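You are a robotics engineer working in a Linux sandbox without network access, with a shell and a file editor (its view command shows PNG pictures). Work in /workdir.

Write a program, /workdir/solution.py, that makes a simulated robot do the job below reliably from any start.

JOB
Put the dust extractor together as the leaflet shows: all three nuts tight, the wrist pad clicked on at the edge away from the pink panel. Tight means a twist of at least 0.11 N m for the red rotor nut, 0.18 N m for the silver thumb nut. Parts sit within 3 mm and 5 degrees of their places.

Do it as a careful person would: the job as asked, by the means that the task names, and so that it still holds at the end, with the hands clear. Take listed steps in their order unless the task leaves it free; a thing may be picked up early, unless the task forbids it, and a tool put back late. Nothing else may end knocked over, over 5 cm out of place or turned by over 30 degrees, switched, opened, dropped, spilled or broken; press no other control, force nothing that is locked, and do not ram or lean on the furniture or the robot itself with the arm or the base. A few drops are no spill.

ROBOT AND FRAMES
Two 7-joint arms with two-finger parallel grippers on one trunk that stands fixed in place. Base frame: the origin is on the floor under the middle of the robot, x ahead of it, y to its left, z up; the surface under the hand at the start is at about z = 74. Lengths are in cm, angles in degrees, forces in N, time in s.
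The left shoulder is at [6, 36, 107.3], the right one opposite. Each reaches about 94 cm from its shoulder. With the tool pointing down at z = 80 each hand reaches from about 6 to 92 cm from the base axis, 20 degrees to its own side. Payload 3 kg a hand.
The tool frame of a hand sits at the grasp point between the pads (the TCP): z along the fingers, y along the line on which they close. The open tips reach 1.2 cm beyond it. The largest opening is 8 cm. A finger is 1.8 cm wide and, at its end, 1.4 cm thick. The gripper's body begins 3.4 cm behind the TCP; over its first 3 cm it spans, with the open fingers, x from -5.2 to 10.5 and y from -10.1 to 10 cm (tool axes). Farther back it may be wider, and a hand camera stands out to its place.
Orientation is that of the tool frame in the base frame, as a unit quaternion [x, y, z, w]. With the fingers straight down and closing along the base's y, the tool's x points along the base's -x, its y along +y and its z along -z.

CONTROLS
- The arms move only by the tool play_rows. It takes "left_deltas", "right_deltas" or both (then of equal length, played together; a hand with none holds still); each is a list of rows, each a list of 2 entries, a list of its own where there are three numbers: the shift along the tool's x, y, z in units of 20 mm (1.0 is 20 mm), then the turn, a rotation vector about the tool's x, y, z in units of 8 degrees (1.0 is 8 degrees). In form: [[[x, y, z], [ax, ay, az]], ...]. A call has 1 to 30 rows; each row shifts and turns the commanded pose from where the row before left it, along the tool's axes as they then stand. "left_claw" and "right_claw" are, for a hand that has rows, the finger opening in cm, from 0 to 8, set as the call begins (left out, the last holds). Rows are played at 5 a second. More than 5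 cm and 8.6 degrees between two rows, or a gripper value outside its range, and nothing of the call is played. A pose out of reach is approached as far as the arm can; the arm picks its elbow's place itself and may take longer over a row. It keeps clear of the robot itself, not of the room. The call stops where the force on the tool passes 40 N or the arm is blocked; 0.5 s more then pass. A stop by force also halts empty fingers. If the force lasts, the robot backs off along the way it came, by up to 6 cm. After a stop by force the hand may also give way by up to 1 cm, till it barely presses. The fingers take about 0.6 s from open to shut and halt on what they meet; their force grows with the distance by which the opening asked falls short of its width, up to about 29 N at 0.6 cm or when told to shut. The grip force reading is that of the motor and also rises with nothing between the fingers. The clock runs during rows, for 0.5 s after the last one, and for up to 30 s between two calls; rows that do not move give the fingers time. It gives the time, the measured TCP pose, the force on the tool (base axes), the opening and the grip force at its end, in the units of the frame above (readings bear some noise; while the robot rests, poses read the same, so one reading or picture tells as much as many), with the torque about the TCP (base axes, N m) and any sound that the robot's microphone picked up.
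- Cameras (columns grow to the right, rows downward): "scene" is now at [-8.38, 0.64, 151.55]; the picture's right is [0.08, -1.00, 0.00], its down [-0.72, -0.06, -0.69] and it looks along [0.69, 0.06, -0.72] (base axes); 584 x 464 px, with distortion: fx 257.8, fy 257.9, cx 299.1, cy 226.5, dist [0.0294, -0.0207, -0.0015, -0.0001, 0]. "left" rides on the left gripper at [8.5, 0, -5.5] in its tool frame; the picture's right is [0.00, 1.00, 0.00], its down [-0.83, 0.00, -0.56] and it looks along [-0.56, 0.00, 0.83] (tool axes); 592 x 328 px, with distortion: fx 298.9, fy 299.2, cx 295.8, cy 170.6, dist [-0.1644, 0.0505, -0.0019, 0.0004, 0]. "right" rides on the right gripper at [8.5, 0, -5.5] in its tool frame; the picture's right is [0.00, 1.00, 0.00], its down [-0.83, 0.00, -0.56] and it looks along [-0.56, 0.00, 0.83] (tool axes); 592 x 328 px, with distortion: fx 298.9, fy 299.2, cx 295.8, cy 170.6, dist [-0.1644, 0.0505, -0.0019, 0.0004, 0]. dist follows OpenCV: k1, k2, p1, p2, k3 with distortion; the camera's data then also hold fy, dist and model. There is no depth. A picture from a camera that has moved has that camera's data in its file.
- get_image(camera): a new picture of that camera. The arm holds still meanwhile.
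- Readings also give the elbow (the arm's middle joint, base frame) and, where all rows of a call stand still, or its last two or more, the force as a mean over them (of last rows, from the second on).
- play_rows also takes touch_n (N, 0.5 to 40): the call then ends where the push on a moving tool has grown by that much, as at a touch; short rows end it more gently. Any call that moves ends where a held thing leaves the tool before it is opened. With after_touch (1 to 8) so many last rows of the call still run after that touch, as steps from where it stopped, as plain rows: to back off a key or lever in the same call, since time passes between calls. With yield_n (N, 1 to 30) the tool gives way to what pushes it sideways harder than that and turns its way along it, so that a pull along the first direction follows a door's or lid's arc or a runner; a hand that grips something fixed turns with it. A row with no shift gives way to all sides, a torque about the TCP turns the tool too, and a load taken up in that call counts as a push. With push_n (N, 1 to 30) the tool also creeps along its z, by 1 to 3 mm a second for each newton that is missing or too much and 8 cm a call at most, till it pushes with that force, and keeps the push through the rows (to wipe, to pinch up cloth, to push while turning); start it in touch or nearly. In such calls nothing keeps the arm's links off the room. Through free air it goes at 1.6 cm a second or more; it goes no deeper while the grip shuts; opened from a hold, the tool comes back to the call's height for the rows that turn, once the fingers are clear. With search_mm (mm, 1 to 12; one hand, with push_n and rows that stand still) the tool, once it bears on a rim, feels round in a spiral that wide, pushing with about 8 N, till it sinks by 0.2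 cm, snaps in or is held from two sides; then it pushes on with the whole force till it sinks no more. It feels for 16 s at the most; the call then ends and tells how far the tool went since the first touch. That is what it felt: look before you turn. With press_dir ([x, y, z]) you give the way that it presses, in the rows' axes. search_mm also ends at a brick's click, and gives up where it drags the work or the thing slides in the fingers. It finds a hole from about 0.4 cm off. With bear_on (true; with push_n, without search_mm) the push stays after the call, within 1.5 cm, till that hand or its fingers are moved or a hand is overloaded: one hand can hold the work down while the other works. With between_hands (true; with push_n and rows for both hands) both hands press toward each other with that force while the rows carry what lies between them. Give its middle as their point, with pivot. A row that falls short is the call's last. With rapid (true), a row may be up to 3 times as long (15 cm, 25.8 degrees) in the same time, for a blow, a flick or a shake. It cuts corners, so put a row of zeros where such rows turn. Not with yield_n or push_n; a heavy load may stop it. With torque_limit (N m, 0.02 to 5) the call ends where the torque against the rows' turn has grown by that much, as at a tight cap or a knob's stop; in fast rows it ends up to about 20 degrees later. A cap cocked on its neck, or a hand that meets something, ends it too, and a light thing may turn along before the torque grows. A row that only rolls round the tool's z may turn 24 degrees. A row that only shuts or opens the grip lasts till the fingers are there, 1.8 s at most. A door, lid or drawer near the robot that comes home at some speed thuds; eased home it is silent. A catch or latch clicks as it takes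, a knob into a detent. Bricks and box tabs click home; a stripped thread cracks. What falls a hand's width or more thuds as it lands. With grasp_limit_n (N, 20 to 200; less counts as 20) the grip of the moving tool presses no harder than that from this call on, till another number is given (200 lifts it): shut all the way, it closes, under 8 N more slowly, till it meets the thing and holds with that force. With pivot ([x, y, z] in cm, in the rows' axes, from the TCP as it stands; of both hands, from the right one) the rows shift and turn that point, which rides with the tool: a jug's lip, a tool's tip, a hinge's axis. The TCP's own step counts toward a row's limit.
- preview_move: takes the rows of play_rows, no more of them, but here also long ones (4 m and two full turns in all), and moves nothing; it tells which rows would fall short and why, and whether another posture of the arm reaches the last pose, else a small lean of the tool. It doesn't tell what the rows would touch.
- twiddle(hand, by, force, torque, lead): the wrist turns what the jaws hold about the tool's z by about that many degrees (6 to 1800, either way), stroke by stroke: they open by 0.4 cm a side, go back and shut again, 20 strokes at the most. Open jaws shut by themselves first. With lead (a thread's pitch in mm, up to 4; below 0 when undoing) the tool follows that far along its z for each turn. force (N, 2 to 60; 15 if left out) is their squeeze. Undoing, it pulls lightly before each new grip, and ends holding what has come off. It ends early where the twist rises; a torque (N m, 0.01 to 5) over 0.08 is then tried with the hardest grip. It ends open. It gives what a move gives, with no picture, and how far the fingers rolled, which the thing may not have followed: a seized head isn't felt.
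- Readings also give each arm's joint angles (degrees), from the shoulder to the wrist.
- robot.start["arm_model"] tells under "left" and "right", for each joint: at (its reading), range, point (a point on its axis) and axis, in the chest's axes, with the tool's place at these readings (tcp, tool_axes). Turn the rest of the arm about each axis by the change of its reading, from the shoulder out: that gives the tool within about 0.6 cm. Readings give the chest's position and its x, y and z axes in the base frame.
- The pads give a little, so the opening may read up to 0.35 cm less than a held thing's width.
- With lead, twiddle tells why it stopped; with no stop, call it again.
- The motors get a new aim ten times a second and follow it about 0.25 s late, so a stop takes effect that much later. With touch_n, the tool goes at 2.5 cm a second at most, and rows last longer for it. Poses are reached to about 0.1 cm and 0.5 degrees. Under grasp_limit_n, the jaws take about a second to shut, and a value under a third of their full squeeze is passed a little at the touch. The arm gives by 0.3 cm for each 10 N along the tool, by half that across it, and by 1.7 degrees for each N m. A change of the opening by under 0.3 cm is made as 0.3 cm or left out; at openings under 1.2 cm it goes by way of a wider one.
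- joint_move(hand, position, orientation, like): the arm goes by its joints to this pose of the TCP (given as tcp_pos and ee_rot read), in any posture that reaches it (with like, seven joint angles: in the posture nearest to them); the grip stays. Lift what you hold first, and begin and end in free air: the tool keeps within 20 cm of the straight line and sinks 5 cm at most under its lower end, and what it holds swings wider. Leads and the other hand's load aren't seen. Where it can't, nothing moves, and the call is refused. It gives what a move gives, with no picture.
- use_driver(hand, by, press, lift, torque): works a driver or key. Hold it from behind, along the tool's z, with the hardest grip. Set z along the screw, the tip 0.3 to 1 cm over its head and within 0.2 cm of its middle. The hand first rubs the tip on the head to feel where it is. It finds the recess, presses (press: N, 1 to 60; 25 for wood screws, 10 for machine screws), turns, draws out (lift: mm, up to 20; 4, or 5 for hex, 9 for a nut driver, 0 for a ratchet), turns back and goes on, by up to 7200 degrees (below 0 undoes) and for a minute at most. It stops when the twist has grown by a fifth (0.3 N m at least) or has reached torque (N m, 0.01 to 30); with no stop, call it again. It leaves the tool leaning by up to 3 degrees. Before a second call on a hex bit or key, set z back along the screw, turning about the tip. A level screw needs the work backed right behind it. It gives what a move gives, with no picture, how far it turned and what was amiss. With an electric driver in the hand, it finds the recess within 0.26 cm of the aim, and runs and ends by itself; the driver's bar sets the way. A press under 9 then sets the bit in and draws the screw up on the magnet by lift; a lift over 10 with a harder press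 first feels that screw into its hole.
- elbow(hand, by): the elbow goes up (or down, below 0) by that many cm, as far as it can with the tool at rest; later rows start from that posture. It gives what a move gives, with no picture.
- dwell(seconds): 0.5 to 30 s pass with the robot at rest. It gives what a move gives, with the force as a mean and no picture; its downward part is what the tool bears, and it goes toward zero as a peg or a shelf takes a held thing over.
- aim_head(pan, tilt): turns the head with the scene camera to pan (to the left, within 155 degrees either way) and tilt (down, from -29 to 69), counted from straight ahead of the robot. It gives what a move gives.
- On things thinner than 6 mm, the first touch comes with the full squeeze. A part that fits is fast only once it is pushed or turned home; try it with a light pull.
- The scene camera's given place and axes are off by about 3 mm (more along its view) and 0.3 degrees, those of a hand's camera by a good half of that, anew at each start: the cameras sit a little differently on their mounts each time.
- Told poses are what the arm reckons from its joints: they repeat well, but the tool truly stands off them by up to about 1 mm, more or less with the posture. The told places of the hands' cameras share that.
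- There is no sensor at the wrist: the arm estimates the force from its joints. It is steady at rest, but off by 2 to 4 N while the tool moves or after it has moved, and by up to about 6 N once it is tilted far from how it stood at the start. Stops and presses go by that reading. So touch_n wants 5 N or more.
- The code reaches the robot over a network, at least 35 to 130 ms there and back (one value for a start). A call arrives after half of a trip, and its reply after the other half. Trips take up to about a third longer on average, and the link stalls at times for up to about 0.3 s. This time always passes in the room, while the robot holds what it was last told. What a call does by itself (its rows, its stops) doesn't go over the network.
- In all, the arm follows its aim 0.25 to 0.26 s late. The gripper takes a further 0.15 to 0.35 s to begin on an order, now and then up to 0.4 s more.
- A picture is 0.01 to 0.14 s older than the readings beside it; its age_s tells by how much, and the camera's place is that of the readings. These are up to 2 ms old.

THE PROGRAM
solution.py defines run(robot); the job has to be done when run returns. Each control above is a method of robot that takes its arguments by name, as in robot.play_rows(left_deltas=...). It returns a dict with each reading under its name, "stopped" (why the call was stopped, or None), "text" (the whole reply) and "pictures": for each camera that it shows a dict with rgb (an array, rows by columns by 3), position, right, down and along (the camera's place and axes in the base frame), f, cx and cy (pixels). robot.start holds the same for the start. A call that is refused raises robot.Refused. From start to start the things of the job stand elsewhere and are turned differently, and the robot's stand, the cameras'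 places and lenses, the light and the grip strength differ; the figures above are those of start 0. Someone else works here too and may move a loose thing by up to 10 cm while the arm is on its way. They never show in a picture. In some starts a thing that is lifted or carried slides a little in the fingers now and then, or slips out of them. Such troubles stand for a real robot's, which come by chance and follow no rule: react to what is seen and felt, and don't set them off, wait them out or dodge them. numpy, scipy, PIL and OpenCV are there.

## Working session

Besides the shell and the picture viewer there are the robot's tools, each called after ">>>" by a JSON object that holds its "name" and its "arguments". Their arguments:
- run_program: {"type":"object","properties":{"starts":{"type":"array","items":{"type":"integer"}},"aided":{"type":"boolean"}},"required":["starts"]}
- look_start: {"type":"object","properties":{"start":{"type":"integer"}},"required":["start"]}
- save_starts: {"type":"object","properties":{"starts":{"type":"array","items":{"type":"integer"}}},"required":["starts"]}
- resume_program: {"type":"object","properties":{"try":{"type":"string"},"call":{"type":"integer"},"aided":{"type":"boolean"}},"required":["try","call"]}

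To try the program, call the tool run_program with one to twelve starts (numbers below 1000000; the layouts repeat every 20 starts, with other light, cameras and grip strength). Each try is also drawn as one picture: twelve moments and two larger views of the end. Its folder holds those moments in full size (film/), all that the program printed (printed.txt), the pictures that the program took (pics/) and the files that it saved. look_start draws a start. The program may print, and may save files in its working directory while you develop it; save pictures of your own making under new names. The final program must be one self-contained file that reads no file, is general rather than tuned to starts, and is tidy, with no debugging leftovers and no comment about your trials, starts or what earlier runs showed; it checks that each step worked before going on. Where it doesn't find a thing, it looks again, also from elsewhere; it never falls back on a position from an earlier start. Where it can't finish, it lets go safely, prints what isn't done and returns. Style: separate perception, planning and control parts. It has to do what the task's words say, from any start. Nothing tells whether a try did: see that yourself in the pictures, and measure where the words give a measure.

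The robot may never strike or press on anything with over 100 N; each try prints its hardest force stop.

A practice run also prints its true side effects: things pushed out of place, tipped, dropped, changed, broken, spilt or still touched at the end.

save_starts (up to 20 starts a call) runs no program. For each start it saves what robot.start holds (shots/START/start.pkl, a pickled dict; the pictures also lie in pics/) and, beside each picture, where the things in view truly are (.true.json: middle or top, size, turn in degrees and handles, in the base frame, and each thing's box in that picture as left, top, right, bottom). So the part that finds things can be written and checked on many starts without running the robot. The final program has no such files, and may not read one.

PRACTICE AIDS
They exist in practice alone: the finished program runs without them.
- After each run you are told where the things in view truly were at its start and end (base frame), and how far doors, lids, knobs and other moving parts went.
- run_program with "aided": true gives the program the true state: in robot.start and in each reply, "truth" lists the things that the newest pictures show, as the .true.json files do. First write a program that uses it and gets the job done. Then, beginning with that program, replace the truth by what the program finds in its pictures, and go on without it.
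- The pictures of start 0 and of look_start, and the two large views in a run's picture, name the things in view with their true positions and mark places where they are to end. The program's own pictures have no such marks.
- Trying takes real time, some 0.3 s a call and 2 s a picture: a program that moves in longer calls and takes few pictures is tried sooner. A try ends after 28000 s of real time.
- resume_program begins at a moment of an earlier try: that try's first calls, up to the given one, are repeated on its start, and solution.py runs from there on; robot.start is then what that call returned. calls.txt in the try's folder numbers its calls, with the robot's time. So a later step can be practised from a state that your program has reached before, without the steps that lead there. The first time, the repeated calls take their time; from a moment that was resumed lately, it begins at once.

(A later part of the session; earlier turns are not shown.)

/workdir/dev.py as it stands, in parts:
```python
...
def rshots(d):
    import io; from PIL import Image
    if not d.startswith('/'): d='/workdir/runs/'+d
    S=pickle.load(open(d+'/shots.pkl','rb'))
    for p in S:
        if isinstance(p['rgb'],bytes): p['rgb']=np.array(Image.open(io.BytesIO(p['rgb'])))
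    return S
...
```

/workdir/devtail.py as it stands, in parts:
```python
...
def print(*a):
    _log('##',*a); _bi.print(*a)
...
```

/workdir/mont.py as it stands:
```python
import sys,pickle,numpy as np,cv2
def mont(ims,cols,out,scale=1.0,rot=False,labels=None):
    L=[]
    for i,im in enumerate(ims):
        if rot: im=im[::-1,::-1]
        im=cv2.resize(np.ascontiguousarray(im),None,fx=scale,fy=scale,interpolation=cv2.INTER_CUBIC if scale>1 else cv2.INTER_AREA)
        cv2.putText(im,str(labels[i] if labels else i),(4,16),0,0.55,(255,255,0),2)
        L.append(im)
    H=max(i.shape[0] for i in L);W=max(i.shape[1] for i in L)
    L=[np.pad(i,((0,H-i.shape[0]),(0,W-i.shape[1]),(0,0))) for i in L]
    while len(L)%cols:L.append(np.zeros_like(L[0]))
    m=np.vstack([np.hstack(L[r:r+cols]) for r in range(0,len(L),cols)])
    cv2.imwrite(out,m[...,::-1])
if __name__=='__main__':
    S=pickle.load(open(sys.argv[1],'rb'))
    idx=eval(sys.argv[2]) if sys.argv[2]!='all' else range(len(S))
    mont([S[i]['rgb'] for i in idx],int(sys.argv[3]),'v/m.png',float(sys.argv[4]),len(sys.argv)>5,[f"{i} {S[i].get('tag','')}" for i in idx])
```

```bash
cd /workdir && cat src/g_*.py
```

```text
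# ----------------------------------------------------------------------------
# Control
# ----------------------------------------------------------------------------

STILL = [[0, 0, 0], [0, 0, 0]]
TOUCH = 6.0
ATTEMPTS = 7
PITCH = 0.1
HOVER = 5.5


class Setback(Exception):
    """A step did not go as planned and has to be taken up anew."""


class Lost(Setback):
    """A thing is not where it was last seen."""


def row_between(a, b):
    step = a.inverse() @ b
    return [(step.p / 2).tolist(), (rotation_vector(step.R) / 8).tolist()]


class Hand:
    """Moves one hand and reads its senses. Both hands share the latest readings."""

    def __init__(self, robot, side, readings):
        model = robot.start["arm_model"][side]
        self.robot, self.side, self.readings = robot, side, readings
        self.arm = Arm(side, np.array(model["point"][0], float), np.array(model["range"][6], float))
        self.aim = self.pose   # the commanded pose, from which the next row starts
        self.elbow_inward = False
        self.mount = None
        self.heard = ""

    def call(self, control, **arguments):
        try:
            reply = getattr(self.robot, control)(**arguments)
        except self.robot.Refused as refusal:
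            raise Setback(f"a call was refused: {refusal}") from refusal
        self.readings.update(reply)
        self.heard += " ".join(re.findall(r"heard.*", reply["text"]))
        return reply

    def reading(self, name):
        return self.readings[f"{self.side}_{name}"]

    @property
    def pose(self):
        return Pose(self.reading("tcp_pos"), Rotation.from_quat(self.reading("ee_rot")).as_matrix())

    @property
    def heading(self):
        roll = self.arm.sign * self.reading("joint angles")[6]
        return nearest_angle(heading_of(self.aim), self.arm.bearing(self.aim.p) + roll)

    @property
    def twist(self):
        return self.reading("moment")[2]

    def holds(self, kind):
        return abs(self.reading("gripper_width") - kind.width) < 0.3

    def look(self):
        picture = self.call("get_image", camera=self.side)["pictures"][self.side]
        return View(picture, self.pose, self.reading("gripper_width"), self.mount or Pose())

    def play(self, rows, claw=None, **options):
        """Plays rows and says whether they were stopped."""
        options[f"{self.side}_deltas"] = rows
        if claw is not None:
            options[f"{self.side}_claw"] = claw
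        reply, start = self.call("play_rows", **options), self.aim
        for shift, turn in rows:
            self.aim = self.aim @ Pose(np.multiply(shift, 2), rotation(np.multiply(turn, 8)))
        if reply["stopped"] or "push_n" in options:
            way = start.R[:, 2] if "push_n" in options else unit(self.aim.p - start.p)
            self.aim = start.shifted(way * (way @ (self.pose.p - start.p)))
        if "now the measured" in reply["text"] or not self.is_at(self.aim):
            self.aim = self.pose
        return bool(reply["stopped"])

    def grip(self, opening):
        self.play([STILL], opening)

    def rows_to(self, target, stride):
        start, headings = self.aim, np.array([self.heading, self.arm.heading(target)])
        leans = [rotation_vector(rotation([0, 0, -heading]) @ pose.R @ DOWN)
                 for heading, pose in zip(headings, (start, target))]
        turn = abs(headings[1] - headings[0]) + np.linalg.norm(leans[1] - leans[0])
        count = int(max(np.linalg.norm(target.p - start.p) / stride, turn / 8.4)) + 1
        poses = [Pose(start.p + share * (target.p - start.p),
                      rotation([0, 0, headings @ [1 - share, share]]) @ rotation(leans[0] + share * (leans[1] - leans[0])) @ DOWN)
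                 for share in np.linspace(0, 1, count + 1)]
        return [row_between(a, b) for a, b in zip(poses, poses[1:])]

    def travel(self, target, stride, **options):
        """Heads straight for a pose and says whether something stopped the hand."""
        for _ in range(4):
            rows = self.rows_to(target, stride) + [STILL]
            if self.play(rows[:30], **options):
                return True
            if len(rows) <= 31:
                break
        return False

    def is_at(self, target):
        miss = self.pose.inverse() @ target
        return np.linalg.norm(miss.p) < 0.5 and np.linalg.norm(rotation_vector(miss.R)) < 2

    def set_elbow(self, inward):
        """Brings the elbow over the arm or swings it inward; swung outward, it could meet the room."""
        self.call("joint_move", hand=self.side, position=self.aim.p.tolist(),
                  orientation=Rotation.from_matrix(self.aim.R).as_quat().tolist(),
                  like=self.arm.posture(self.aim, inward).tolist())
        self.elbow_inward = inward

    def mind_elbow(self, p):
        """Prepares the elbow for work at a place. It changes sides with the hand high and in the open."""
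        inward = self.arm.reach_to(p) < NEAR + 4 * self.elbow_inward
        if inward != self.elbow_inward:
            bearing = self.arm.bearing(p if inward else self.aim.p)
            self.rise(92)
            place = self.arm.shoulder + rotation([0, 0, bearing]) @ [NEAR + 10, 0, 0]
            self.move(Pose([*place[:2], self.aim.p[2]], self.aim.R))
            self.set_elbow(inward)
        elif not inward and abs(self.reading("joint angles")[2]) > 30 and self.aim.p[2] > 89:
            self.set_elbow(False)

    def go(self, target, stride=4.0, claw=None, within=0.5):
        if self.aim.gap(target) > 6:
            self.mind_elbow(target.p)
        self.move(target, stride, claw, within)

    def move(self, target, stride=4.0, claw=None, within=0.5):
        """Moves through free air. A miss that the joints' play does not explain is an error of the aim."""
        for _ in range(3):
            if self.travel(target, stride, claw=claw):
                raise Setback(f"the {self.side} hand was stopped: {self.readings['stopped']}")
            miss = self.aim.inverse() @ self.pose
            self.aim = self.aim @ Pose(beyond(miss.p, 0.05), rotation(beyond(rotation_vector(miss.R), 0.25)))
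            if self.is_at(target) and self.pose.gap(target) < within:
                break
        if not self.is_at(target):
            raise Setback(f"the {self.side} hand falls short of its aim")

    def lower(self, target, stride=0.25):
        """Moves down until the hand touches something, and says whether it did."""
        return self.travel(target, stride, touch_n=TOUCH)

    def rise(self, z):
        if self.pose.p[2] < z - 0.5:
            self.go(self.aim.raised(z - self.aim.p[2]), 2.0)

    def spin(self, p, heading):
        """Sets the hand upright at a place and rolls it to a heading."""
        turn = self.heading - heading
        count = int(abs(turn) / 23.5) + 1
        upright = row_between(self.aim, hand_pose(p, self.heading))
        if self.play([upright] + [[[0, 0, 0], [0, 0, turn / count / 8]]] * count):
            raise Setback(f"the {self.side} hand was stopped: {self.readings['stopped']}")

    def park(self):
        if not self.is_at(self.arm.rest_pose()):
            self.rise(92)
            self.go(self.arm.rest_pose())


class Assembler:
    """Does the leaflet's steps, checks each one, and takes it up anew after a setback."""

    def __init__(self, robot):
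        readings = dict(robot.start)
        self.hands = {side: Hand(robot, side, readings) for side in ("left", "right")}
        self.scene = Scene([hand.arm for hand in self.hands.values()])
        self.hand = self.hands["left"]
        self.held = None       # the part in the hand, where it was taken from
        self.in_hand = None    # its pose in the tool frame
        self.surveys = 0
        self.lost = True       # whether the table has to be surveyed

    def run(self):
        for step in LEAFLET:
            if not self.complete(step):
                break
        for hand in self.hands.values():
            self.safely(hand.park)
        if self.scene.pending:
            print("Not done:", ", ".join(step.kind.name for step in self.scene.pending))
        else:
            print("The extractor is assembled.")

    @staticmethod
    def safely(action):
        try:
            action()
        except Setback as setback:
            print(f"While clearing the hand: {setback}")

    def complete(self, step):
        for _ in range(ATTEMPTS):
            try:
                self.attempt(step)
                return True
            except Setback as setback:
                print(f"{step.kind.name}: {setback}")
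                self.lost = self.lost or isinstance(setback, Lost)
                self.safely(self.let_go)
        return False

    def attempt(self, step):
        scene, kind = self.scene, step.kind
        if self.lost:
            self.survey()
        part = scene.next_part(kind)
        if not (scene.extractor.aside(part.centre) < 0 and self.is_seated(step) and self.take_again(step, part)):
            self.make_room(part)
            self.fetch(step, part)
            self.insert(step)
        self.fasten(step)
        if not self.is_seated(step):
            raise Setback("it is not seen on its seat")
        scene.loose.remove(part)
        scene.done.append(step)

    def use(self, side):
        """Gives the work to one hand, with the other out of its way."""
        for hand in self.hands.values():
            if hand.side != side:
                hand.park()
        self.hand = self.hands[side]
        return self.hand

    # Looking

    def survey(self):
        """Looks over the whole table for the extractor, the loose parts and the boards."""
        scene, surveys = self.scene, {}
        self.surveys += 1
        for side in self.hands:
            hand, surveys[side] = self.use(side), []
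            hand.rise(95)
            for pose in hand.arm.viewpoints(self.surveys - 1):
                hand.go(pose, claw=8.0)
                surveys[side].append(hand.look())
        cover = scene.cover
        sightings = [find(cover.kind, views, [TABLE + cover.seat[2]], 0.0) for views in surveys.values()]
        sightings = distinct(sum(sightings, []))
        if not sightings:
            raise Lost("the housing is not in sight")
        found = sightings[0][1].pose
        scene.housing = Pose.level([*found.p[:2], TABLE], found.yaw)
        for side in reversed(self.hands):
            if self.hands[side].mount is None:
                self.calibrate(side)
            for view in surveys[side]:
                view.camera = view.told @ self.hands[side].mount
                view.hide(scene.extractor.hull())
        self.find_pink_panel()
        kinds = [step.kind for step in scene.pending]
        scene.loose = find_loose([kind for kind in kinds if kind.period], surveys.values(), scene.likelihood)
        scene.boards = scene.boards or find_boards(sum(surveys.values(), []), scene.loose)
        scene.loose += find_loose([kind for kind in kinds if not kind.period], surveys.values(), scene.likelihood)
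        self.lost = False

    def calibrate(self, side):
        hand, views = self.use(side), []
        for turn in (90, 20, -55, -130):
            hand.go(hand.arm.over(self.scene.housing.p, 96, hand.arm.sign * turn))
            views.append(hand.look())
        hand.mount = calibrate(HOUSING, self.scene.housing, views)
        if hand.mount is None:
            raise Lost("the views of the housing disagree")

    def find_pink_panel(self):
        """Turns the housing's frame so that the pink panel is on its -y side."""
        scene, hand = self.scene, self.hand
        scene.housing = min((scene.housing, scene.housing @ HALF_TURN),
                            key=lambda pose: hand.arm.reach_to(pose.apply([0, -1, 0])))
        before_wall = hand.arm.over(scene.housing.apply([0, -9, 0]), 93).p
        hand.go(hand_pose(before_wall, scene.housing.yaw + 90))
        view = hand.look()
        self.measure_extractor(view)
        if not shows_pink_panel(scene.housing, view):
            scene.housing = scene.housing @ HALF_TURN

    def measure_extractor(self, view):
        housing = track_extractor(self.scene.housing, self.scene.cover, view)
        if housing is None:
            raise Lost("the housing has moved")
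        self.scene.housing = housing

    def look_down(self, p):
        """A picture from the empty hand above a place on the extractor."""
        self.hand.rise(90)
        self.hand.go(self.hand.arm.over(p, 92), claw=6.0)
        return self.hand.look()

    def is_seated(self, step):
        scene = self.scene
        view = self.look_down((step.place(scene.housing).p + scene.housing.p) / 2)
        housing = track_extractor(scene.housing, step if step.kind in COVERS else scene.cover, view)
        seated = housing is not None and judge_seat(step.kind, step.place(housing), view, step.rest - step.seat[2])
        if seated:
            scene.housing = housing
        return seated

    def locate(self, part):
        """Looks from several sides at the place where a part was last seen, and moves it to where it is found."""
        scene, hand, kind = self.scene, self.hand, part.kind
        floors = np.arange(BOARD_TOP, max(part.pose.p[2], BOARD_TOP) + 1, 1.6)
        target = np.array([*part.centre[:2], floors.mean()])
        height, views = target[2] + 15, []
        hand.rise(height)
        hand.mind_elbow(target)
        for turn in (45, -45) if len(floors) == 1 else (70, 0, -70):
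            hand.go(hand.arm.facing(target, height, hand.arm.sign * turn), claw=7.0)
            views.append(hand.look())
        sightings = [(sure, found) for sure, found in find(kind, views, floors, 1.6, target, 11)
                     if all(np.linalg.norm(twin.centre - found.centre) > 1 for twin in scene.twins(part))]
        if not sightings:
            scene.refuted.append(Part(kind, part.pose))
            raise Lost("it is not where it was")
        found = min((found for sure, found in sightings if sure > 0.8 * sightings[0][0]),
                    key=lambda found: found.pose.gap(part.pose))
        part.pose = refine(found, views)
        if kind is GRILLE:
            part.pose = with_pegs_ahead(part.pose, max(views, key=lambda view: view.shows(part)))
        return views

    def approach(self, step, part):
        """Finds a part, checks it once more from just above, and returns the grasp for it."""
        scene, hand = self.scene, self.hand
        expected, views = part.pose, self.locate(part)
        if np.linalg.norm(part.pose.p - expected.p) > 2 and slide_plan(scene) is not None:
            raise Setback("the hand needs more room for it")
        grasp = best_grasp(scene, hand.arm, step, part)
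        above = grasp @ Pose((0, 0, -HOVER))
        hand.go(above.raised(max(hand.aim.p[2] - above.p[2], 0)), claw=part.kind.opening)
        hand.go(above, 3.0)
        near = hand.look()
        part.pose = refine(part, views + [near])
        if merit(part.kind, part.pose, [near]) < LIKELY:
            raise Setback("it has moved")
        return best_grasp(scene, hand.arm, step, part, grasp)

    # Handling

    def make_room(self, part):
        """Slides the extractor along the table if an arm would lack reach or room, and measures it."""
        scene = self.scene
        shift = slide_plan(scene)
        if shift is not None:
            hand = self.use(scene.arm_for(scene.housing.p).side)
            self.measure_extractor(self.look_down(scene.housing.p))
            kind, handle = scene.handle.kind, scene.handle.place(scene.housing)
            p = handle.apply(kind.grip) + UP * (0.7 if kind is FRAME else 0)
            heading = nearest_angle(handle.yaw + 90, hand.heading, 180) if kind is FRAME else hand.arm.easy_heading(scene.housing, p)
            self.take_hold(kind, hand_pose(p, heading), 90 - p[2])
            hand.travel(hand.aim.shifted(shift), 0.6, touch_n=18)
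            scene.housing = scene.housing.shifted((hand.pose.p - p) * [1, 1, 0])
            hand.grip(kind.opening)
            self.measure_extractor(self.look_down(scene.housing.p))
        self.use(scene.arm_for(part.pose.p).side)
        if part.kind is GRILLE and scene.extractor.aside(part.centre) > 7:   # once held, it hides the extractor
            self.measure_extractor(self.look_down(scene.housing.p))

    def take_hold(self, kind, grasp, height):
        """Comes down on a grasp from that far above it and shuts the fingers."""
        hand = self.hand
        hand.heard = ""
        hand.go(grasp @ Pose((0, 0, -height)), claw=kind.opening)
        hand.go(grasp @ Pose((0, 0, -2.2)), 2.0)
        for _ in range(2):
            hand.lower(grasp, 0.3)
            if hand.pose.p[2] < grasp.p[2] + 0.25:
                break
        else:
            raise Setback("the fingers came down on something")
        hand.grip(0)
        if not hand.holds(kind):
            raise Setback("the fingers did not get it")

    def fetch(self, step, part):
        hand, grasp = self.hand, self.approach(step, part)
        self.take_hold(part.kind, grasp, HOVER)
        self.held, self.in_hand = part, grasp.inverse() @ part.pose
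        if self.in_hand.tilt < 180 - STEEP:
            raise Setback("it leans and is laid flat first")
        hand.go(hand.aim @ Pose((0, 0, -1.5)), 0.5)
        self.carry(hand.aim)

    def take_again(self, step, part):
        """Takes hold of a part that seems to be in its place, and says whether it was there."""
        scene, hand, kind = self.scene, self.hand, step.kind
        self.in_hand = hand_pose(kind.grip, (kind.headings or [0])[0]).inverse()
        grasps = [seating(scene, hand.arm, step, Pose.level((0, 0, 0), turn) @ self.in_hand) for turn in (0, 180)]
        grasp = min(grasps, key=hand.arm.strain).raised(step.rest - step.seat[2])
        try:
            self.take_hold(kind, grasp, 90 - grasp.p[2])
        except Setback:
            self.let_go()
            return False
        self.held, self.in_hand = part, grasp.inverse() @ step.place(scene.housing).raised(step.rest - step.seat[2])
        return True

    def carry(self, tool):
        """Takes the held part to above a hand pose, at a height that clears the studs."""
        lowest = Part(self.held.kind, tool @ self.in_hand).hull()[:, 2].min()
        self.hand.go(tool.raised(CARRY_HEIGHT - lowest), 2.5)
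        self.check_grip()

    def check_grip(self):
        if not self.hand.holds(self.held.kind):
            raise Setback("it slipped out of the fingers")

    def aim(self, step):
        """Measures the held part and the extractor in one picture, and returns the hand pose that seats the part."""
        scene, hand, kind = self.scene, self.hand, step.kind
        self.carry(seating(scene, hand.arm, step, self.in_hand))
        view = hand.look()
        pose, share = track_held(kind, view.tool @ self.in_hand, view)
        if share < LIKELY or pose.tilt > 12:
            raise Setback("it sits askew in the fingers")
        self.in_hand = view.tool.inverse() @ pose
        if kind is not GRILLE:
            view.hide(Part(kind, pose).hull())
            self.measure_extractor(view)
        return seating(scene, hand.arm, step, self.in_hand)

    def insert(self, step):
        """Lowers the held part until it rests, feeling for the way in if it lands too high."""
        hand = self.hand

        def excess():
            self.check_grip()
            return (hand.pose @ self.in_hand).p[2] - self.scene.housing.p[2] - step.rest

        for _ in range(3):
            seated = self.aim(step)
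            hand.go(seated.raised(step.entry - step.seat[2] + 0.7), 2.0, within=0.09)
            touched = hand.lower(seated.raised(step.rest - step.seat[2] - 0.5))
            for options in ({}, {"search_mm": 4}):
                if excess() > 0.25:
                    hand.play([STILL] * 4, push_n=9, **options)
                    touched = hand.lower(hand.aim.raised(-excess() - 0.5))
            if touched and abs(excess()) < 0.25:
                return
            self.carry(hand.aim)
        raise Setback("it does not go in")

    def fasten(self, step):
        """Makes the held part fast if it needs that, and lets go of it."""
        if step.kind is PAD:
            self.click_on()
        self.held.pose, self.held = step.place(self.scene.housing), None
        if step.twist:
            self.screw_down(step)
        self.hand.grip(step.kind.opening)
        self.hand.rise(90)

    def click_on(self):
        """Pushes the pad home; if no click is heard, a light pull tells whether it is fast."""
        hand = self.hand
        for force in (24, 30, 36):
            if force <= 30:
                hand.play([STILL] * 5, push_n=force)
            else:
                hand.play([STILL] * 3, push_n=1)
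                hand.travel(hand.aim.raised(-1.6), 0.1, touch_n=force)
            if re.search("snap|click", hand.heard):
                return
        hand.play([STILL] * 3, push_n=1)
        start = hand.aim
        if not (hand.travel(start.raised(0.8), 0.15, touch_n=TOUCH) and hand.pose.p[2] < start.p[2] + 0.5):
            raise Setback("it does not click on")

    def screw_down(self, step):
        """Runs a nut down with a light grip, which slips once it is seated, and tightens it with the full one."""
        hand, kind = self.hand, step.kind
        axis = (hand.pose @ self.in_hand).apply(UP * kind.size[2] / 2)[:2]
        floor = self.scene.housing.p[2] + kind.grip[2]
        to_turn = (step.rest - step.seat[2]) / PITCH * 360
        low, high = hand.arm.free_headings(self.scene.housing, [*axis, floor + step.seat[2]])
        light, loose = kind.width - 0.15, kind.width + 0.9

        def place(turned):
            return [*axis, floor + max(step.rest - PITCH * turned / 360, step.seat[2])]

        turned = 0.0
        while turned < 2.2 * to_turn:
            hand.grip(loose)
            hand.spin(place(turned), high)
            if turned > min(to_turn, 2200) and self.tighten(kind, loose) > step.twist + 0.06:
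                return
            hand.grip(light)
            if not hand.holds(kind):
                raise Setback("it is not on its thread")
            turned += hand.heading - low
            hand.spin(place(turned), low)
        raise Setback("it does not get tight")

    def tighten(self, kind, loose):
        """Turns the nut on in small steps with the full grip and returns the greatest twist that it took."""
        hand, twists = self.hand, []
        hand.grip(0)
        for _ in range(6):
            hand.play([[[0, 0, 0], [0, 0, 6 / 8]], STILL, STILL])
            twists.append(hand.twist)
        hand.grip(loose)
        return max(twists) - hand.twist

    def let_go(self):
        """Leaves the hand empty and high, with what it held laid down, on a board if it can get there."""
        hand, part, self.held = self.hand, self.held, None
        if part:
            if hand.holds(part.kind):
                self.safely(lambda: self.carry_back(part))
            if hand.holds(part.kind):
                hand.lower(hand.aim.raised(TABLE + part.kind.grip[2] - hand.aim.p[2]))
            part.pose = hand.pose @ self.in_hand
        hand.grip(min(hand.reading("gripper_width") + 1.5, 8.0))
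        hand.rise(92)

    def carry_back(self, part):
        """Takes the held part to just above a free spot."""
        hand, spot = self.hand, free_spot(self.scene, part)
        tool = hand_pose(spot.apply(part.kind.grip), heading_of(part.pose @ self.in_hand.inverse()))
        near = hand.pose.gap(tool) < 6 and hand.pose.p[2] < tool.p[2] + 1
        hand.rise(tool.p[2] + 4 if near else CARRY_HEIGHT + part.kind.grip[2] + 1)
        hand.go(tool.raised(hand.aim.p[2] - tool.p[2]), 2.5)
        hand.go(tool.raised(2.5), 2.0)


def run(robot):
    Assembler(robot).run()
```

```bash
cd /workdir && cat devtail.py dev.py t12.py t14.py x2.py ed.py L2; ls runs | sed 's/_start.*//' | sort | uniq -c; ls old old/src_v1
```

```text
# ---- dev instrumentation ----
import pickle as _pk, time as _tm, traceback as _tb, builtins as _bi
_LOG=None; _SHOTS=[]; _ST={'tag':'','R':None}
def _log(*a):
    global _LOG
    if _LOG is None: _LOG=open('log.txt','w')
    _LOG.write('%6.1f '%(_ST['R']['clock'] if _ST['R'] else 0)+' '.join(str(x) for x in a)+'\n'); _LOG.flush()
def print(*a):
    _log('##',*a); _bi.print(*a)
def _ps(p): return '(%.2f %.2f %.2f y%.1f t%.1f)'%(*p.p,p.yaw,p.tilt)
def _truth(word,near=None):
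    T=[t for t in (_ST['R'].get('truth') or []) if t['name'].endswith(word) or (word=='red nut' and t['name']=='red rotor nut') or (word=='silver nut' and t['name']=='silver thumb nut')]
    if near is not None: T=sorted(T,key=lambda t:np.linalg.norm(np.array(t['centre'][:2])-near[:2]))[:1]
    return ' '.join('T[%.1f %.1f %.1f y%.0f t%.0f]'%(*t['centre'][:2],t['foot_top_z'][0],t['yaw'],t['tilt']) for t in T)
_call=Hand.call
def _hcall(self,control,**a):
    _ST['R']=self.readings; _ST['n']=_ST.get('n',0)+1
    r=_call(self,control,**a); s=self.side
    if control=='get_image':
        p=dict(r['pictures'][s]); p.update(tag=_ST['tag'],housing=_ST.get('housing',lambda:None)(),cam=s,truth=r.get('truth'),mount=None if self.mount is None else (self.mount.p,self.mount.R),call=_ST['n'],state={k:v for k,v in self.readings.items() if k not in('pictures','arm_model','truth')})
        import io; from PIL import Image
        b=io.BytesIO(); Image.fromarray(p['rgb']).save(b,'PNG',compress_level=1); p['rgb']=b.getvalue()
        _SHOTS.append(p); _log('   shot',len(_SHOTS)-1,_ST['tag'])
    else:
        ex=[l.split('; the commanded')[0][:170] for l in r['text'].split('\n') if not l.startswith(('left','right','chest','head','clock','stops so'))]
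        o={k.replace(s+'_',''):v for k,v in a.items() if not k.endswith('deltas') and v is not None}
        _log('      c%d'%_ST['n'],s[0],len(a.get(s+'_deltas',[])),o or '','p',r[s+'_tcp_pos'],'h%.1f'%heading_of(self.pose),'F',r[s+'_wrist_force'],'Mz',r[s+'_moment'][2],'w',r[s+'_gripper_width'],r[s+'_grip_force'],'j7',r[s+'_joint angles'][6],'ey',r[s+'_elbow'][1],ex or '')
    return r
Hand.call=_hcall
_play=Hand.play
def _hplay(self,*a,**k):
    r=_play(self,*a,**k); d=self.pose.p-self.aim.p
    if np.abs(d).max()>0.12: _log('        off aim',np.round(d,2))
    return r
Hand.play=_hplay
_js=judge_seat
def judge_seat(kind,seat,view,play):
    global fit
    o=fit; got=[]
    fit=lambda *a,**k:(got.append(o(*a,**k)),got[-1])[1]
    r=_js(kind,seat,view,play); fit=o; pose=got[-1]
    _log('   judge',kind.name,'sup %.2f col %.2f'%(support(kind.edges,pose,[view])[0],colour_match(kind,pose,view,False)),np.round(pose.p-seat.p,2),'tilt %.1f'%pose.tilt)
    return r
def _wrapm(name):
    f=getattr(Assembler,name)
    def g(self,*a,**k):
        _ST['housing']=lambda:None if self.scene.housing is None else (self.scene.housing.p,self.scene.housing.R,len(self.scene.done))
        old=_ST['tag']; _ST['tag']=name+(' '+a[0].kind.name if a and isinstance(a[0],(Step,Part)) else '')
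        if name in('complete','survey','let_go','make_room'): _log('>',_ST['tag'],'call',_ST.get('n',0))
        try:
            r=f(self,*a,**k)
            if name=='survey':
                _log('  housing',_ps(self.scene.housing),_truth('housing'))
                for p in self.scene.loose: _log('  loose',p.kind.name,_ps(p.pose))
                for b in self.scene.boards: _log('  board',np.round(b.size,1),_ps(b.pose))
            if name=='approach': _log('  approach',_ps(a[1].pose),_truth(a[1].kind.name,a[1].pose.p),'heading %.0f'%heading_of(r))
            if name=='locate': _log('  located',_ps(a[0].pose),_truth(a[0].kind.name,a[0].pose.p))
            if name=='tighten': _log('  twist %.3f'%r)
            if name=='is_seated': _log('  seated',r,_truth(a[0].kind.name,a[0].place(self.scene.housing).p),_truth('housing'))
            if name=='insert': _log('  inserted at',_ps(self.hand.pose@self.in_hand))
            return r
        finally: _ST['tag']=old
    setattr(Assembler,name,g)
for _n in 'complete survey calibrate find_pink_panel look_down is_seated approach locate make_room aim insert tighten let_go'.split():
    if hasattr(Assembler,_n): _wrapm(_n)
def _wrapf(name,fmt):
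    f=globals()[name]
    def g(*a,**k):
        t=_tm.process_time(); r=f(*a,**k); _log('  ',name,fmt(r,*a),'%.1fs'%(_tm.process_time()-t) if _tm.process_time()-t>1 else ''); return r
    globals()[name]=g
_wrapf('track_level',lambda r,k,e,v:'%s %s %.2f n%d moved %.2f %s'%(k.name,_ps(r[0]),r[1],support(k.edges,r[0],[v])[1],r[0].gap(e),_truth(k.name)))
_wrapf('track_held',lambda r,k,e,v:'%s %s %.2f d%s %s'%(k.name,_ps(r[0]),r[1],np.round((r[0].p-e.p)@v.tool.R,2),_truth(k.name,e.p)))
_wrapf('find',lambda r,k,*a:k.name+' '+' '.join('%.2f%s'%(m,_ps(p.pose)) for m,p in r[:3]))
_wrapf('slide_plan',lambda r,*a:str(r))
_run=run
def run(robot):
    try: _run(robot)
    except Exception: _log(_tb.format_exc()); raise
    finally: _pk.dump(_SHOTS,open('shots.pkl','wb'))
import pickle,glob,numpy as np,cv2,sys
cv2.setNumThreads(1)
from mont import mont
for f in sorted(glob.glob('/workdir/src/[a-g]_*.py')): exec(compile(open(f).read(),f,'exec'))
def shots(s): return pickle.load(open(f'/workdir/data/{s}/shots.pkl','rb'))
def toolof(p):
    h=p['cam']; st=p['state']
    return Pose(st[h+'_tcp_pos'],Rotation.from_quat(st[h+'_ee_rot']).as_matrix())
def mkview(p,mount=None):
    v=View(p,toolof(p),p['state'][p['cam']+'_gripper_width'],mount or Pose()); v.raw=p; return v
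def tpose(t): return Pose.level([*t['centre'][:2],t['foot_top_z'][0]],t['yaw'])
def things(s): return pickle.load(open(f'/workdir/data/{s}/things.pkl','rb'))
def named(L,n): return [t for t in L if t['name']==n]
def overlay(v,items,scale=2,crop=None,mask=True):
    im=v.raw['rgb'].copy()
    if mask: im[v.free==0]=(im[v.free==0]*0.7+np.array([0,0,70])).astype(np.uint8)
    im=cv2.resize(im,None,fx=scale,fy=scale,interpolation=cv2.INTER_CUBIC)
    allp=[]
    for e,pose in items:
        P,uv,n=v.trace(e.placed(pose))
        if len(P)==0: continue
        off,cl=v.nearest_edges(uv,n,3); allp.append(uv)
        for a,b,o,c in zip(uv,n,off,cl):
            t=np.array([b[1],-b[0]])*0.8
            col=(0,255,0) if abs(o)<1 and c>0.5 else (255,255,0) if c>0.5 else (255,0,255)
            f=lambda q:tuple(np.round(((q+0.5)*scale-0.5)*16).astype(int).tolist())
            cv2.line(im,f(a-t),f(a+t),col,1,cv2.LINE_AA,4)
    if crop and allp:
        c=((np.concatenate(allp).min(0)+np.concatenate(allp).max(0))/2*scale).astype(int); k=int(crop*scale)
        im=np.pad(im,((k,k),(k,k),(0,0)))[c[1]:c[1]+2*k,c[0]:c[0]+2*k]
    return np.ascontiguousarray(im[::-1,::-1])
def ps(p): return '(%.2f %.2f %.2f y%.2f t%.2f)'%(*p.p,p.yaw,p.tilt)
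def rshots(d):
    import io; from PIL import Image
    if not d.startswith('/'): d='/workdir/runs/'+d
    S=pickle.load(open(d+'/shots.pkl','rb'))
    for p in S:
        if isinstance(p['rgb'],bytes): p['rgb']=np.array(Image.open(io.BytesIO(p['rgb'])))
    return S
def rview(p): return mkview(p,Pose(*p['mount']) if p.get('mount') else None)
from dev import *
from PIL import Image
import re
def cases(run):
    out=[]
    for d in sorted(glob.glob(f'/workdir/runs/{run}_start*'),key=lambda d:int(d.split('start')[-1])):
        L=open(d+'/log.txt').read().split('\n'); S=None
        for i,l in enumerate(L):
            m=re.search(r'DROP (.*) dist (.*)',l) 
            if m:
                idx=[]; res=''
                for k in L[i+1:]:
                    if 'DROP' in k or '> complete' in k: break
                    q=re.search(r'shot (\d+) locate',k)
                    if q and len(idx)<3: idx.append(int(q[1]))
                    if ('located' in k or 'not where' in k) and not res: res=k[7:].strip()
                S=S or rshots(d)
                if idx: out.append(dict(start=d.split('start')[-1],kind=m[1],dist=m[2],shots=[S[j] for j in idx],res=res))
                else: print('seated directly',d[-8:],m[1],m[2])
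    return out
if __name__=='__main__':
    C=cases(sys.argv[1]); ims=[]
    for n,c in enumerate(C):
        p=c['shots'][1]; im=np.ascontiguousarray(p['rgb'][::-1,::-1][20:,90:-90]); im=cv2.resize(im,None,fx=0.62,fy=0.62,interpolation=cv2.INTER_AREA)
        cv2.putText(im,f"{n} s{c['start']} {c['kind']} {c['dist']}",(3,12),0,0.45,(0,255,0),1,cv2.LINE_AA); ims.append(im)
        print(n,c['start'],c['kind'],c['dist'],c['res'])
    while len(ims)%6: ims.append(ims[0]*0)
    Image.fromarray(np.vstack([np.hstack(ims[i:i+6]) for i in range(0,len(ims),6)])).save('v/a.png')
from t12 import *
import time,os
KINDS={k.name:k for k in (ROTOR,RED_NUT,SILVER_NUT,FRAME,CARTRIDGE,GRILLE,PAD)}
NM={'red nut':'red rotor nut','silver nut':'silver thumb nut'}
def allcases():
    if os.path.exists('cases.pkl'): return pickle.load(open('cases.pkl','rb'))
    C=cases('022')
    def add(d,kind,idx): S=rshots(d); C.append(dict(start=d,kind=kind,dist='real',shots=[S[i] for i in idx],res=''))
    add('024_start10','frame',(28,29,30))
    for d in ('024_start3','024_start11'):
        S=rshots(d); idx=[i for i,p in enumerate(S) if p['tag']=='locate silver nut']
        add(d,'silver nut',idx[:2]); add(d,'silver nut',idx[2:4])
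    pickle.dump(C,open('cases.pkl','wb')); return C
def truth(c,near):
    T=[t for p in c['shots'] for t in p['truth'] if t['name'].endswith(NM.get(c['kind'],c['kind']))]
    return min(T,key=lambda t:np.linalg.norm(np.array(t['centre'][:2])-near[:2])) if T else None
def target(V):
    return np.mean([v.tool.p+rotation([0,0,heading_of(v.tool)])@[0.45*15-4,0,-15] for v in V],0)
if __name__=='__main__':
    C=allcases(); ims=[]
    for n,c in enumerate(C):
        k=KINDS[c['kind']]
        if (sys.argv[1:] and str(n) not in sys.argv): continue
        V=[rview(p) for p in c['shots']]; cen=target(V); t0=time.time()
        r=distinct(Search(k,V,[cen[:2]-11,cen[:2]+11],(TABLE,83.5 if len(V)>2 else 76)).sightings())
        print(n,k.name,'%.1fs'%(time.time()-t0),end=' ')
        for m,p in r[:3]:
            t=truth(c,p.centre); err=np.linalg.norm(p.centre-t['centre'])
            print('| %.2f'%m,'t%.0f'%p.pose.tilt,'T%d e%.1f'%(t['tilt'],err) if err<1.5 else 'FALSE%s'%np.round(p.centre),end=' ')
        print()
        ims.append(overlay(V[1],[(k.edges,r[0][1].pose)],1,mask=False)[:,100:-100])
    while len(ims)%4: ims.append(ims[0]*0)
    Image.fromarray(np.vstack([np.hstack(ims[i:i+4]) for i in range(0,len(ims),4)])).save('v/a.png')
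# dev harness: drop chosen parts on purpose to practise the recovery
def run(robot):
    global ATTEMPTS, LEAFLET
    seed=int(abs(robot.start['left_tcp_pos'][0]*100+robot.start['right_tcp_pos'][2]*1000))+SEED
    rng=np.random.default_rng(seed)
    import os
    start=int(re.findall(r'start(\d+)',os.getcwd())[-1]) if re.findall(r'start(\d+)',os.getcwd()) else seed
    _log('cwd',os.getcwd(),start)
    plan=PLANS[start%len(PLANS)]
    keep={0,1} if set(plan)<={0,1} else set(range(2,max(plan)+1))-({3,4} if min(plan)>4 else set())-({6,7} if min(plan)>7 else set())
    steps=list(LEAFLET); drops={steps[i]:NDROPS for i in plan}
    LEAFLET[:]=[s for i,s in enumerate(steps) if i in keep]; ATTEMPTS=NDROPS+5
    Assembler.screw_down=lambda self,step:None
    aim=Assembler.aim
    def dropping(self,step):
        if drops.get(step,0)>0:
            drops[step]-=1; hand=self.hand
            goal=seating(self.scene,hand.arm,step,self.in_hand); back=hand.pose.p-goal.p; back[2]=0
            if np.linalg.norm(back)<12: back=rotation([0,0,rng.uniform(-40,40)])@(hand.arm.rest_pose().p-goal.p)*[1,1,0]
            dist=rng.uniform(0,0.3) if rng.random()<0.2 else rng.uniform(0,11+step.kind.radius)
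            self.carry(goal.shifted(unit(back)*(dist+2.5)))
            hand.play([STILL]+hand.rows_to(hand.aim.shifted(-unit(back)*2.5),2.6)+[STILL]*2,step.kind.opening) if dist>0.3 else (self.carry(goal),hand.grip(step.kind.opening))
            hand.grip(0); _log('DROP',step.kind.name,'dist %.1f'%dist)
            self.check_grip()
        return aim(self,step)
    Assembler.aim=dropping
    try: Assembler(robot).run()
    except Exception: _log(_tb.format_exc()); raise
    finally: _pk.dump(_SHOTS,open('shots.pkl','wb'))
SEED=0; NDROPS=4
PLANS=[(0,1),(2,3),(5,6),(1,),(3,4),(6,8),(8,)]
def sub(f,a,b,n=1):
    s=open(f).read(); assert s.count(a)==n,(f,a,s.count(a)); open(f,'w').write(s.replace(a,b))
def between(f,a,b,new):
    s=open(f).read(); i=s.index(a); j=s.index(b,i); open(f,'w').write(s[:i]+new+s[j:])
a,b,c,d,e,f,g=['/workdir/src/'+n+'.py' for n in 'a_geometry b_models c_view d_search e_scene f_plan g_control'.split()]
t='/workdir/devtail.py'
#!/bin/bash
# L2 dir pattern before after
grep -v "shot\|off aim\|slide_plan None" runs/$1/log.txt | sed -E "s/ Mz [-0-9.]+//; s/\(left hand\)|\(right hand\)//; s/; the commanded pose is now the measured one//; s/^ +//; s/  +/ /g" | grep -m${5:-1} -B$3 -A$4 -- "$2" | cut -c1-${W:-170}
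      1 002
      1 003
      1 004
      1 005
      1 006
      1 007
      1 008
      1 009
      1 010
      1 011
      2 012
     10 013
     10 014
      2 015
      1 016
      2 017
      1 018
      1 019
      4 020
      2 021
     12 022
      1 023
     12 024
      1 025
      1 026
      1 027
old:
src_v1

old/src_v1:
a_geometry.py
b_models.py
c_view.py
d_search.py
e_scene.py
f_plan.py
g_control.py
```

```bash
cd /workdir && cat old/src_v1/d_search.py; cat t13.py t15.py t16.py | head -80; ls data; ls runs | tr '\n' ' '
```

```text
def candidates(kind, view, floor, count, centre, radius):
    """Rough level poses at which the picture has the kind's contour, found in a top view of it."""
    cell = np.clip(kind.size[1] / 12, 0.1, 0.3)
    height = kind.contour.point[:, 2].mean()
    centre = view.camera.p if centre is None else centre
    margin = int(kind.radius / cell) + 2
    low = np.maximum(centre[:2] - radius, WORKSPACE[0]) - margin * cell
    high = np.minimum(centre[:2] + radius, WORKSPACE[1]) + margin * cell
    if np.any(high - low < (2 * margin + 2) * cell):
        return []
    x, y = np.meshgrid(*(np.arange(a, b, cell) for a, b in zip(low, high)), indexing="ij")
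    pixels = view.project(np.stack([x, y, np.full_like(x, floor + height)], -1))
    tint = np.log(view.image + 8) @ np.float32(kind.tint)
    blur = 0.4 * cell * view.focal[0] / max(view.camera.p[2] - floor, 10)
    top = view.sample(cv2.GaussianBlur(tint, (0, 0), blur), pixels)
    slope = np.stack(np.gradient(top), -1)
    slope *= view.sees(pixels)[..., None] / np.sqrt((slope ** 2).sum(-1, keepdims=True) + 0.04 ** 2)
    slope = cv2.GaussianBlur(slope.astype(np.float32), (0, 0), 0.8)

    yaws = np.arange(0, kind.period, 40 / kind.radius) if kind.period else np.zeros(1)
    scores = []
    for yaw in yaws:
        contour = kind.contour.placed(Pose.level((0, 0, 0), yaw))
        template = np.zeros((2 * margin + 1, 2 * margin + 1, 2), np.float32)
        rows, columns = (np.round(contour.point[:, :2] / cell).astype(int) + margin).T
        np.add.at(template, (rows, columns), np.cross(UP, contour.along)[:, :2] / len(rows))
        scores.append(cv2.matchTemplate(slope, template, cv2.TM_CCORR))
    best, turn = np.max(scores, 0), np.argmax(scores, 0)
    peaks = np.argwhere((best == ndimage.maximum_filter(best, int(kind.size[1] / cell) | 1)) & (best > 0.12))
    peaks = sorted(map(tuple, peaks), key=lambda peak: -best[peak])[:count]
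    return [Pose.level([*(low + (np.array(peak) + margin) * cell), floor], yaws[turn[peak]]) for peak in peaks]


def grid(*spans):
    """All combinations of evenly spaced values; each span is (half range, count)."""
    values = [np.linspace(-half, half, count) if count > 1 else [0.0] for half, count in spans]
    return np.stack(np.meshgrid(*values), -1).reshape(-1, len(spans))


def scan(edges, start, views, shifts, turns, blur, pivot=(0, 0, 0)):
    """Tries all these shifts and turns about a pivot in the body. Returns each turn's best pose, best first."""
    fields = [view.edge_field(blur * view.scale_at(start.p)) for view in views]
    ranked = []
    for turn in turns:
        R = rotation(turn) @ start.R
        pose = Pose(start.apply(pivot) - R @ pivot, R)
        placed = edges.placed(pose)
        total, count = np.zeros(len(shifts)), 10
        for view, edge_field in zip(views, fields):
            points, _, normals = view.trace(placed)
            if len(points):
                every = len(points) // 90 + 1
                nx, ny = normals[::every].T
                sampled = view.sample(edge_field, view.project(points[::every] + shifts[:, None]))
                total += every * (sampled[..., 0] @ (nx * nx - ny * ny) + sampled[..., 1] @ (2 * nx * ny))
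                count += len(points)
        ranked.append((total.max() / count, pose.shifted(shifts[total.argmax()])))
    return [pose for _, pose in sorted(ranked, key=lambda entry: -entry[0])]


def colour_match(kind, pose, view, loose=True):
    """The share of the kind's spots in view that have its colour. A loose nut must also show its dark bore."""
    colours = view.colours(pose.apply(kind.spots))
    if len(colours) == 0:
        return 0.0
    low, high = np.array(kind.colour).T
    off = np.maximum(np.maximum(low - colours, colours - high), 0).sum(1)
    if loose and not kind.period and unit(view.camera.p - pose.p) @ pose.R[:, 2] > 0.6:
        bore = view.colours(pose.apply([UP * (kind.size[2] - 0.05)]))
        off += max(0.3 - np.median(colours[:, 0]) + bore[0, 0], 0) if len(bore) else 0.3
    return min(1.0, np.exp(-(off / 0.2) ** 2).mean() / 0.8)


def merit(kind, pose, views):
    """How sure it is that such a part lies at this pose, from 0 to 1, going by the two best views."""
    merits = []
    for view in views:
        share, points = support(kind.edges, pose, [view])
        merits.append(share * colour_match(kind, pose, view) * min(1.0, points / 40))
    return np.mean(sorted(merits)[-2:])


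LIKELY = 0.4
NUT_LEANS = [(0, 0, 0)] + [lean * np.array([np.cos(a), np.sin(a), 0])
                           for lean, count in ((22, 8), (44, 14)) for a in np.arange(count) * 2 * np.pi / count]


def settle(kind, rough, views, depth):
    """Turns a rough pose from the first view, which may be too high by depth, into a fitted one, with its merit."""
    views = views[:1] + [view for view in views[1:] if view.shows(Part(kind, rough)) > 0.6]
    towards = views[0].camera.p - rough.p
    if kind.period:
        yaws = grid((0, 1), (0, 1), (25 / kind.radius, 5))
        rough = scan(kind.edges, rough, views[:1], grid((0.75, 7), (0.75, 7), (0, 1)), yaws, 0.12)[0]
        shifts, turns, slack, tries = grid((0.2, 5), (0.2, 5), (0, 1)), yaws / 2, (0.5, 0.5, 0.4, 3, 3, 3), 1
    else:
        shifts, turns, slack, tries = grid((0.6, 9), (0.6, 9), (0, 1)), NUT_LEANS, (0.5, 0.5, 0.2, 10, 10, 0.01), 2
    shifts = np.vstack([shifts - drop * towards / towards[2] for drop in np.arange(0, depth + 0.01, 0.4)])
    starts = scan(kind.edges, rough, views, shifts, turns, 0.06, UP * kind.size[2] / 2)[:tries]
    fits = [fit(kind.edges, start, views, slack, (4, 3, 2, 2)) for start in starts]
    return max(((merit(kind, pose, views), pose) for pose in fits), key=lambda entry: entry[0])


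def distinct(sightings):
    """The sightings, as merit and part, best first and without repeats of one part."""
    kept = []
    for sighting in sorted(sightings, key=lambda entry: -entry[0]):
        if all(other.aside(sighting[1].centre) > 0.3 for _, other in kept):
            kept.append(sighting)
    return kept


def find(kind, views, floors=(BOARD_TOP,), depth=BOARD_TOP - TABLE, centre=None, radius=45.0):
    """Parts of this kind that rest at a floor's height or up to depth lower, as merit and part, best first."""
    sightings = []
    for floor, first in itertools.product(floors, views):
        ordered = [first] + [view for view in views if view is not first]
        for rough in candidates(kind, first, floor, 3 if kind.period else 10, centre, radius):
            known = any(sure > 0.6 and part.pose.gap(rough) < 1 for sure, part in sightings)
            if not known and colour_match(kind, rough, first) > 0.02:
                sure, pose = settle(kind, rough, ordered, depth)
                sightings.append((sure, Part(kind, pose)))
    return [sighting for sighting in distinct(sightings) if sighting[0] > LIKELY]
from t12 import *
C=cases('022')
S=rshots('024_start10'); idx=[i for i,p in enumerate(S) if p['tag']=='locate frame']; print(idx)
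C.append(dict(start='10',kind='frame',dist='real',shots=[S[i] for i in idx[2:5]],res=''))
rows=[]
for n in map(int,sys.argv[1:]):
    c=C[n]; rows.append(np.hstack([cv2.resize(np.ascontiguousarray(p['rgb'][::-1,::-1]),None,fx=0.8,fy=0.8,interpolation=cv2.INTER_AREA) for p in c['shots']]))
Image.fromarray(np.vstack(rows)).save('v/a.png')
from t14 import *
C=allcases(); ims=[]
def crop(p,c,r=2.6,n=220):
    v=rview(p); u=v.project(np.array(c)).astype(int); k=int(r*v.scale_at(np.array(c))); im=np.pad(p['rgb'],((200,200),(200,200),(0,0)))[u[1]+200-k:u[1]+200+k,u[0]+200-k:u[0]+200+k]
    return cv2.resize(im[::-1,::-1],(n,n),interpolation=cv2.INTER_CUBIC) if im.shape[:2]==(2*k,2*k) else np.zeros((n,n,3),np.uint8)
if __name__=='__main__':
  for n in (8,17):
    c=C[n]; V=[rview(p) for p in c['shots']]; t=truth(c,target(V)); ims+= [crop(p,t['centre'],7,400) for p in c['shots']]
  Image.fromarray(np.vstack([np.hstack(ims[i:i+3]) for i in range(0,len(ims),3)])).save('v/a.png')
from t14 import *
C=allcases()
def pad(hb,r,zc,wx,wy,bx,by):
    edges=ring(bx,by,0,0,(0,-90),step=0.3)+ring(bx,by,0,hb,(0,0),step=0.3)
    for slope in range(-60,90,10):
        inset,z=r*(1-np.cos(np.radians(slope))), zc+r*np.sin(np.radians(slope))
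        edges+=ring(wx-inset,wy-inset,max(r-inset,0.11),z,(slope-5,slope+5),True,0.3)
    return edges
sets=[]
for n in (8,17):
    c=C[n]; V=[rview(p) for p in c['shots']]; r=hunt(PAD,V,target(V)); p=r[0][2]
    sets.append([V,p.levelled().pose if n==8 else p.pose])
for d in ('024_start0','024_start1','024_start9'):
    S=rshots(d); P=[p for p in S if p['tag'] in('locate wrist pad','approach wrist pad')][:3]; V=[rview(p) for p in P]
    sets.append([V,tpose(named(sum([p['truth'] for p in S],[]),'wrist pad')[0])])
def ev(x,show=False):
    e=pad(*x); tot=0
    for s in sets:
        pose=fit(e,s[1],s[0],(.3,.3,.3,5,5,5),(4,3,2,2)); su=support(e,pose,s[0])[0]; tot+=su
        if show: print(ps(pose),'%.2f'%su)
    return tot
x=np.array([0.85,0.72,1.57,5.5,1.6,5.45,1.5]); best=ev(x,True)
for it in range(3):
    for i in range(7):
        for dlt in (0.05,-0.05,0.025,-0.025):
            y=x.copy(); y[i]+=dlt; v=ev(y)
            if v>best: best,x=v,y
print(x,best); ev(x,True)
for s in sets: print('old %.2f'%support(PAD.edges,fit(PAD.edges,s[1],s[0],(.3,.3,.3,5,5,5),(4,3,2,2)),s[0])[0])
0
1
10
11
12
13
14
15
16
17
18
19
2
3
4
5
6
7
8
9
002_start3 003_start4 004_start12 005_start12 006_start12 007_start12 008_start12 009_start12 010_start12 011_start12 012_start5 012_start9 013_start0 013_start1 013_start2 013_start3 013_start4 013_start5 013_start6 013_start7 013_start8 013_start9 014_start10 014_start11 014_start12 014_start13 014_start14 014_start15 014_start16 014_start17 014_start18 014_start19 015_start11 015_start5 016_start12 017_start12 017_start5 018_start12 019_start12 020_start12 020_start3 020_start5 020_start7 021_start12 021_start7 022_start0 022_start1 022_start10 022_start11 022_start12 022_start13 022_start14 022_start15 022_start2 022_start4 022_start6 022_start9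 023_start12 024_start0 024_start1 024_start10 024_start11 024_start12 024_start13 024_start2 024_start3 024_start4 024_start6 024_start8 024_start9 025_start0 026_start0 027_start0 
```

```bash
cd /workdir && export OMP_NUM_THREADS=1 OPENBLAS_NUM_THREADS=1 && cat > t17.py <<'E'
from dev import *
import os,time
NM={'red nut':'red rotor nut','silver nut':'silver thumb nut'}
def survey(n):
    f=f'/workdir/data/survey{n}.pkl'
    if os.path.exists(f): return pickle.load(open(f,'rb'))
    S=rshots(f'{"013" if n<10 else "014"}_start{n}')
    m={}
    for p in S:
        if p.get('mount'): m[p['cam']]=p['mount']
    P=[p for p in S if p['tag'].startswith('survey')][:6]
    for p in P: p['mount']=m[p['cam']]
    pickle.dump(P,open(f,'wb')); return P
def truths(P):
    T={}
    for p in P:
        for t in p['truth']: T[(t['name'],tuple(np.round(t['centre'][:2])))]=t
    return list(T.values())
if __name__=='__main__':
    for n in range(20):
        P=survey(n); print(n,[ (p['cam'][0],np.round(p['position'])) for p in P] if n==0 else '')
        for t in truths(P):
            if n in(0,): print('   ',t['name'],t['centre'],t['tilt'])
        print('   ',' '.join('%s(%.0f,%.0f)'%(t['name'].split()[-1][:5],*t['centre'][:2]) for t in truths(P) if any(w in t['name'] for w in('nut','housing','rotor','frame','cartr','grille','pad','board'))))
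E
python3 t17.py
```

```text
Traceback (most recent call last):
  File "/workdir/t17.py", line 21, in <module>
    P=survey(n); print(n,[ (p['cam'][0],np.round(p['position'])) for p in P] if n==0 else '')
  File "/workdir/t17.py", line 12, in survey
    for p in P: p['mount']=m[p['cam']]
                           ~^^^^^^^^^^
KeyError: 'left'
```

```bash
cd /workdir && export OMP_NUM_THREADS=1 OPENBLAS_NUM_THREADS=1 && python3 - <<'E'
from dev import *
for d in ('013_start0','013_start5','014_start15','024_start3'):
    S=rshots(d); print(d,[(p['tag'],p['cam'][0],p.get('mount') is not None) for p in S[:18]], S[0].keys())
import pickle
m=pickle.load(open('mounts.pkl','rb')); print(type(m), list(m)[:3])
E
ls data/3
```

```text
013_start0 [('survey', 'l', False), ('survey', 'r', False), ('survey', 'l', False), ('survey', 'r', False), ('survey', 's', False), ('calib', 'l', False), ('calib', 'l', False), ('calib', 'l', False), ('calib', 'l', False), ('calib', 'r', False), ('calib', 'r', False), ('calib', 'r', False), ('calib', 'r', False), ('extractor rotor A', 'l', False), ('extractor rotor B', 'l', False), ('red rotor nut A', 'l', False), ('red rotor nut B', 'l', False), ('silver thumb nut A', 'l', False)] dict_keys(['position', 'right', 'down', 'along', 'f', 'cx', 'cy', 'fy', 'dist', 'model', 'age_s', 'rgb', 'tag', 'cam', 'truth', 'state'])
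013_start5 [('survey', 'l', False), ('survey', 'r', False), ('survey', 'l', False), ('survey', 'r', False), ('survey', 's', False), ('calib', 'l', False), ('calib', 'l', False), ('calib', 'l', False), ('calib', 'l', False), ('calib', 'r', False), ('calib', 'r', False), ('calib', 'r', False), ('calib', 'r', False), ('extractor rotor A', 'l', False), ('extractor rotor B', 'l', False), ('red rotor nut A', 'l', False), ('red rotor nut B', 'l', False), ('silver thumb nut A', 'l', False)] dict_keys(['position', 'right', 'down', 'along', 'f', 'cx', 'cy', 'fy', 'dist', 'model', 'age_s', 'rgb', 'tag', 'cam', 'truth', 'state'])
014_start15 [('survey', 'l', False), ('survey', 'r', False), ('survey', 'l', False), ('survey', 'r', False), ('survey', 's', False), ('calib', 'l', False), ('calib', 'l', False), ('calib', 'l', False), ('calib', 'l', False), ('calib', 'r', False), ('calib', 'r', False), ('calib', 'r', False), ('calib', 'r', False), ('extractor rotor A', 'l', False), ('extractor rotor B', 'l', False), ('red rotor nut A', 'l', False), ('red rotor nut B', 'l', False), ('silver thumb nut A', 'l', False)] dict_keys(['position', 'right', 'down', 'along', 'f', 'cx', 'cy', 'fy', 'dist', 'model', 'age_s', 'rgb', 'tag', 'cam', 'truth', 'state'])
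024_start3 [('survey', 'l', False), ('survey', 'l', False), ('survey', 'l', False), ('survey', 'r', False), ('survey', 'r', False), ('survey', 'r', False), ('calibrate', 'r', False), ('calibrate', 'r', False), ('calibrate', 'r', False), ('calibrate', 'r', False), ('calibrate', 'l', False), ('calibrate', 'l', False), ('calibrate', 'l', False), ('calibrate', 'l', False), ('find_pink_panel', 'l', True), ('locate rotor', 'l', True), ('locate rotor', 'l', True), ('approach rotor', 'l', True)] dict_keys(['position', 'right', 'down', 'along', 'f', 'cx', 'cy', 'fy', 'dist', 'model', 'age_s', 'rgb', 'tag', 'housing', 'cam', 'truth', 'mount', 'call', 'state'])
<class 'dict'> [(0, 'left'), (0, 'right'), (1, 'left')]
calls.txt
film
film.png
log.txt
pics
printed.txt
shots.pkl
solution.py
things.pkl
```

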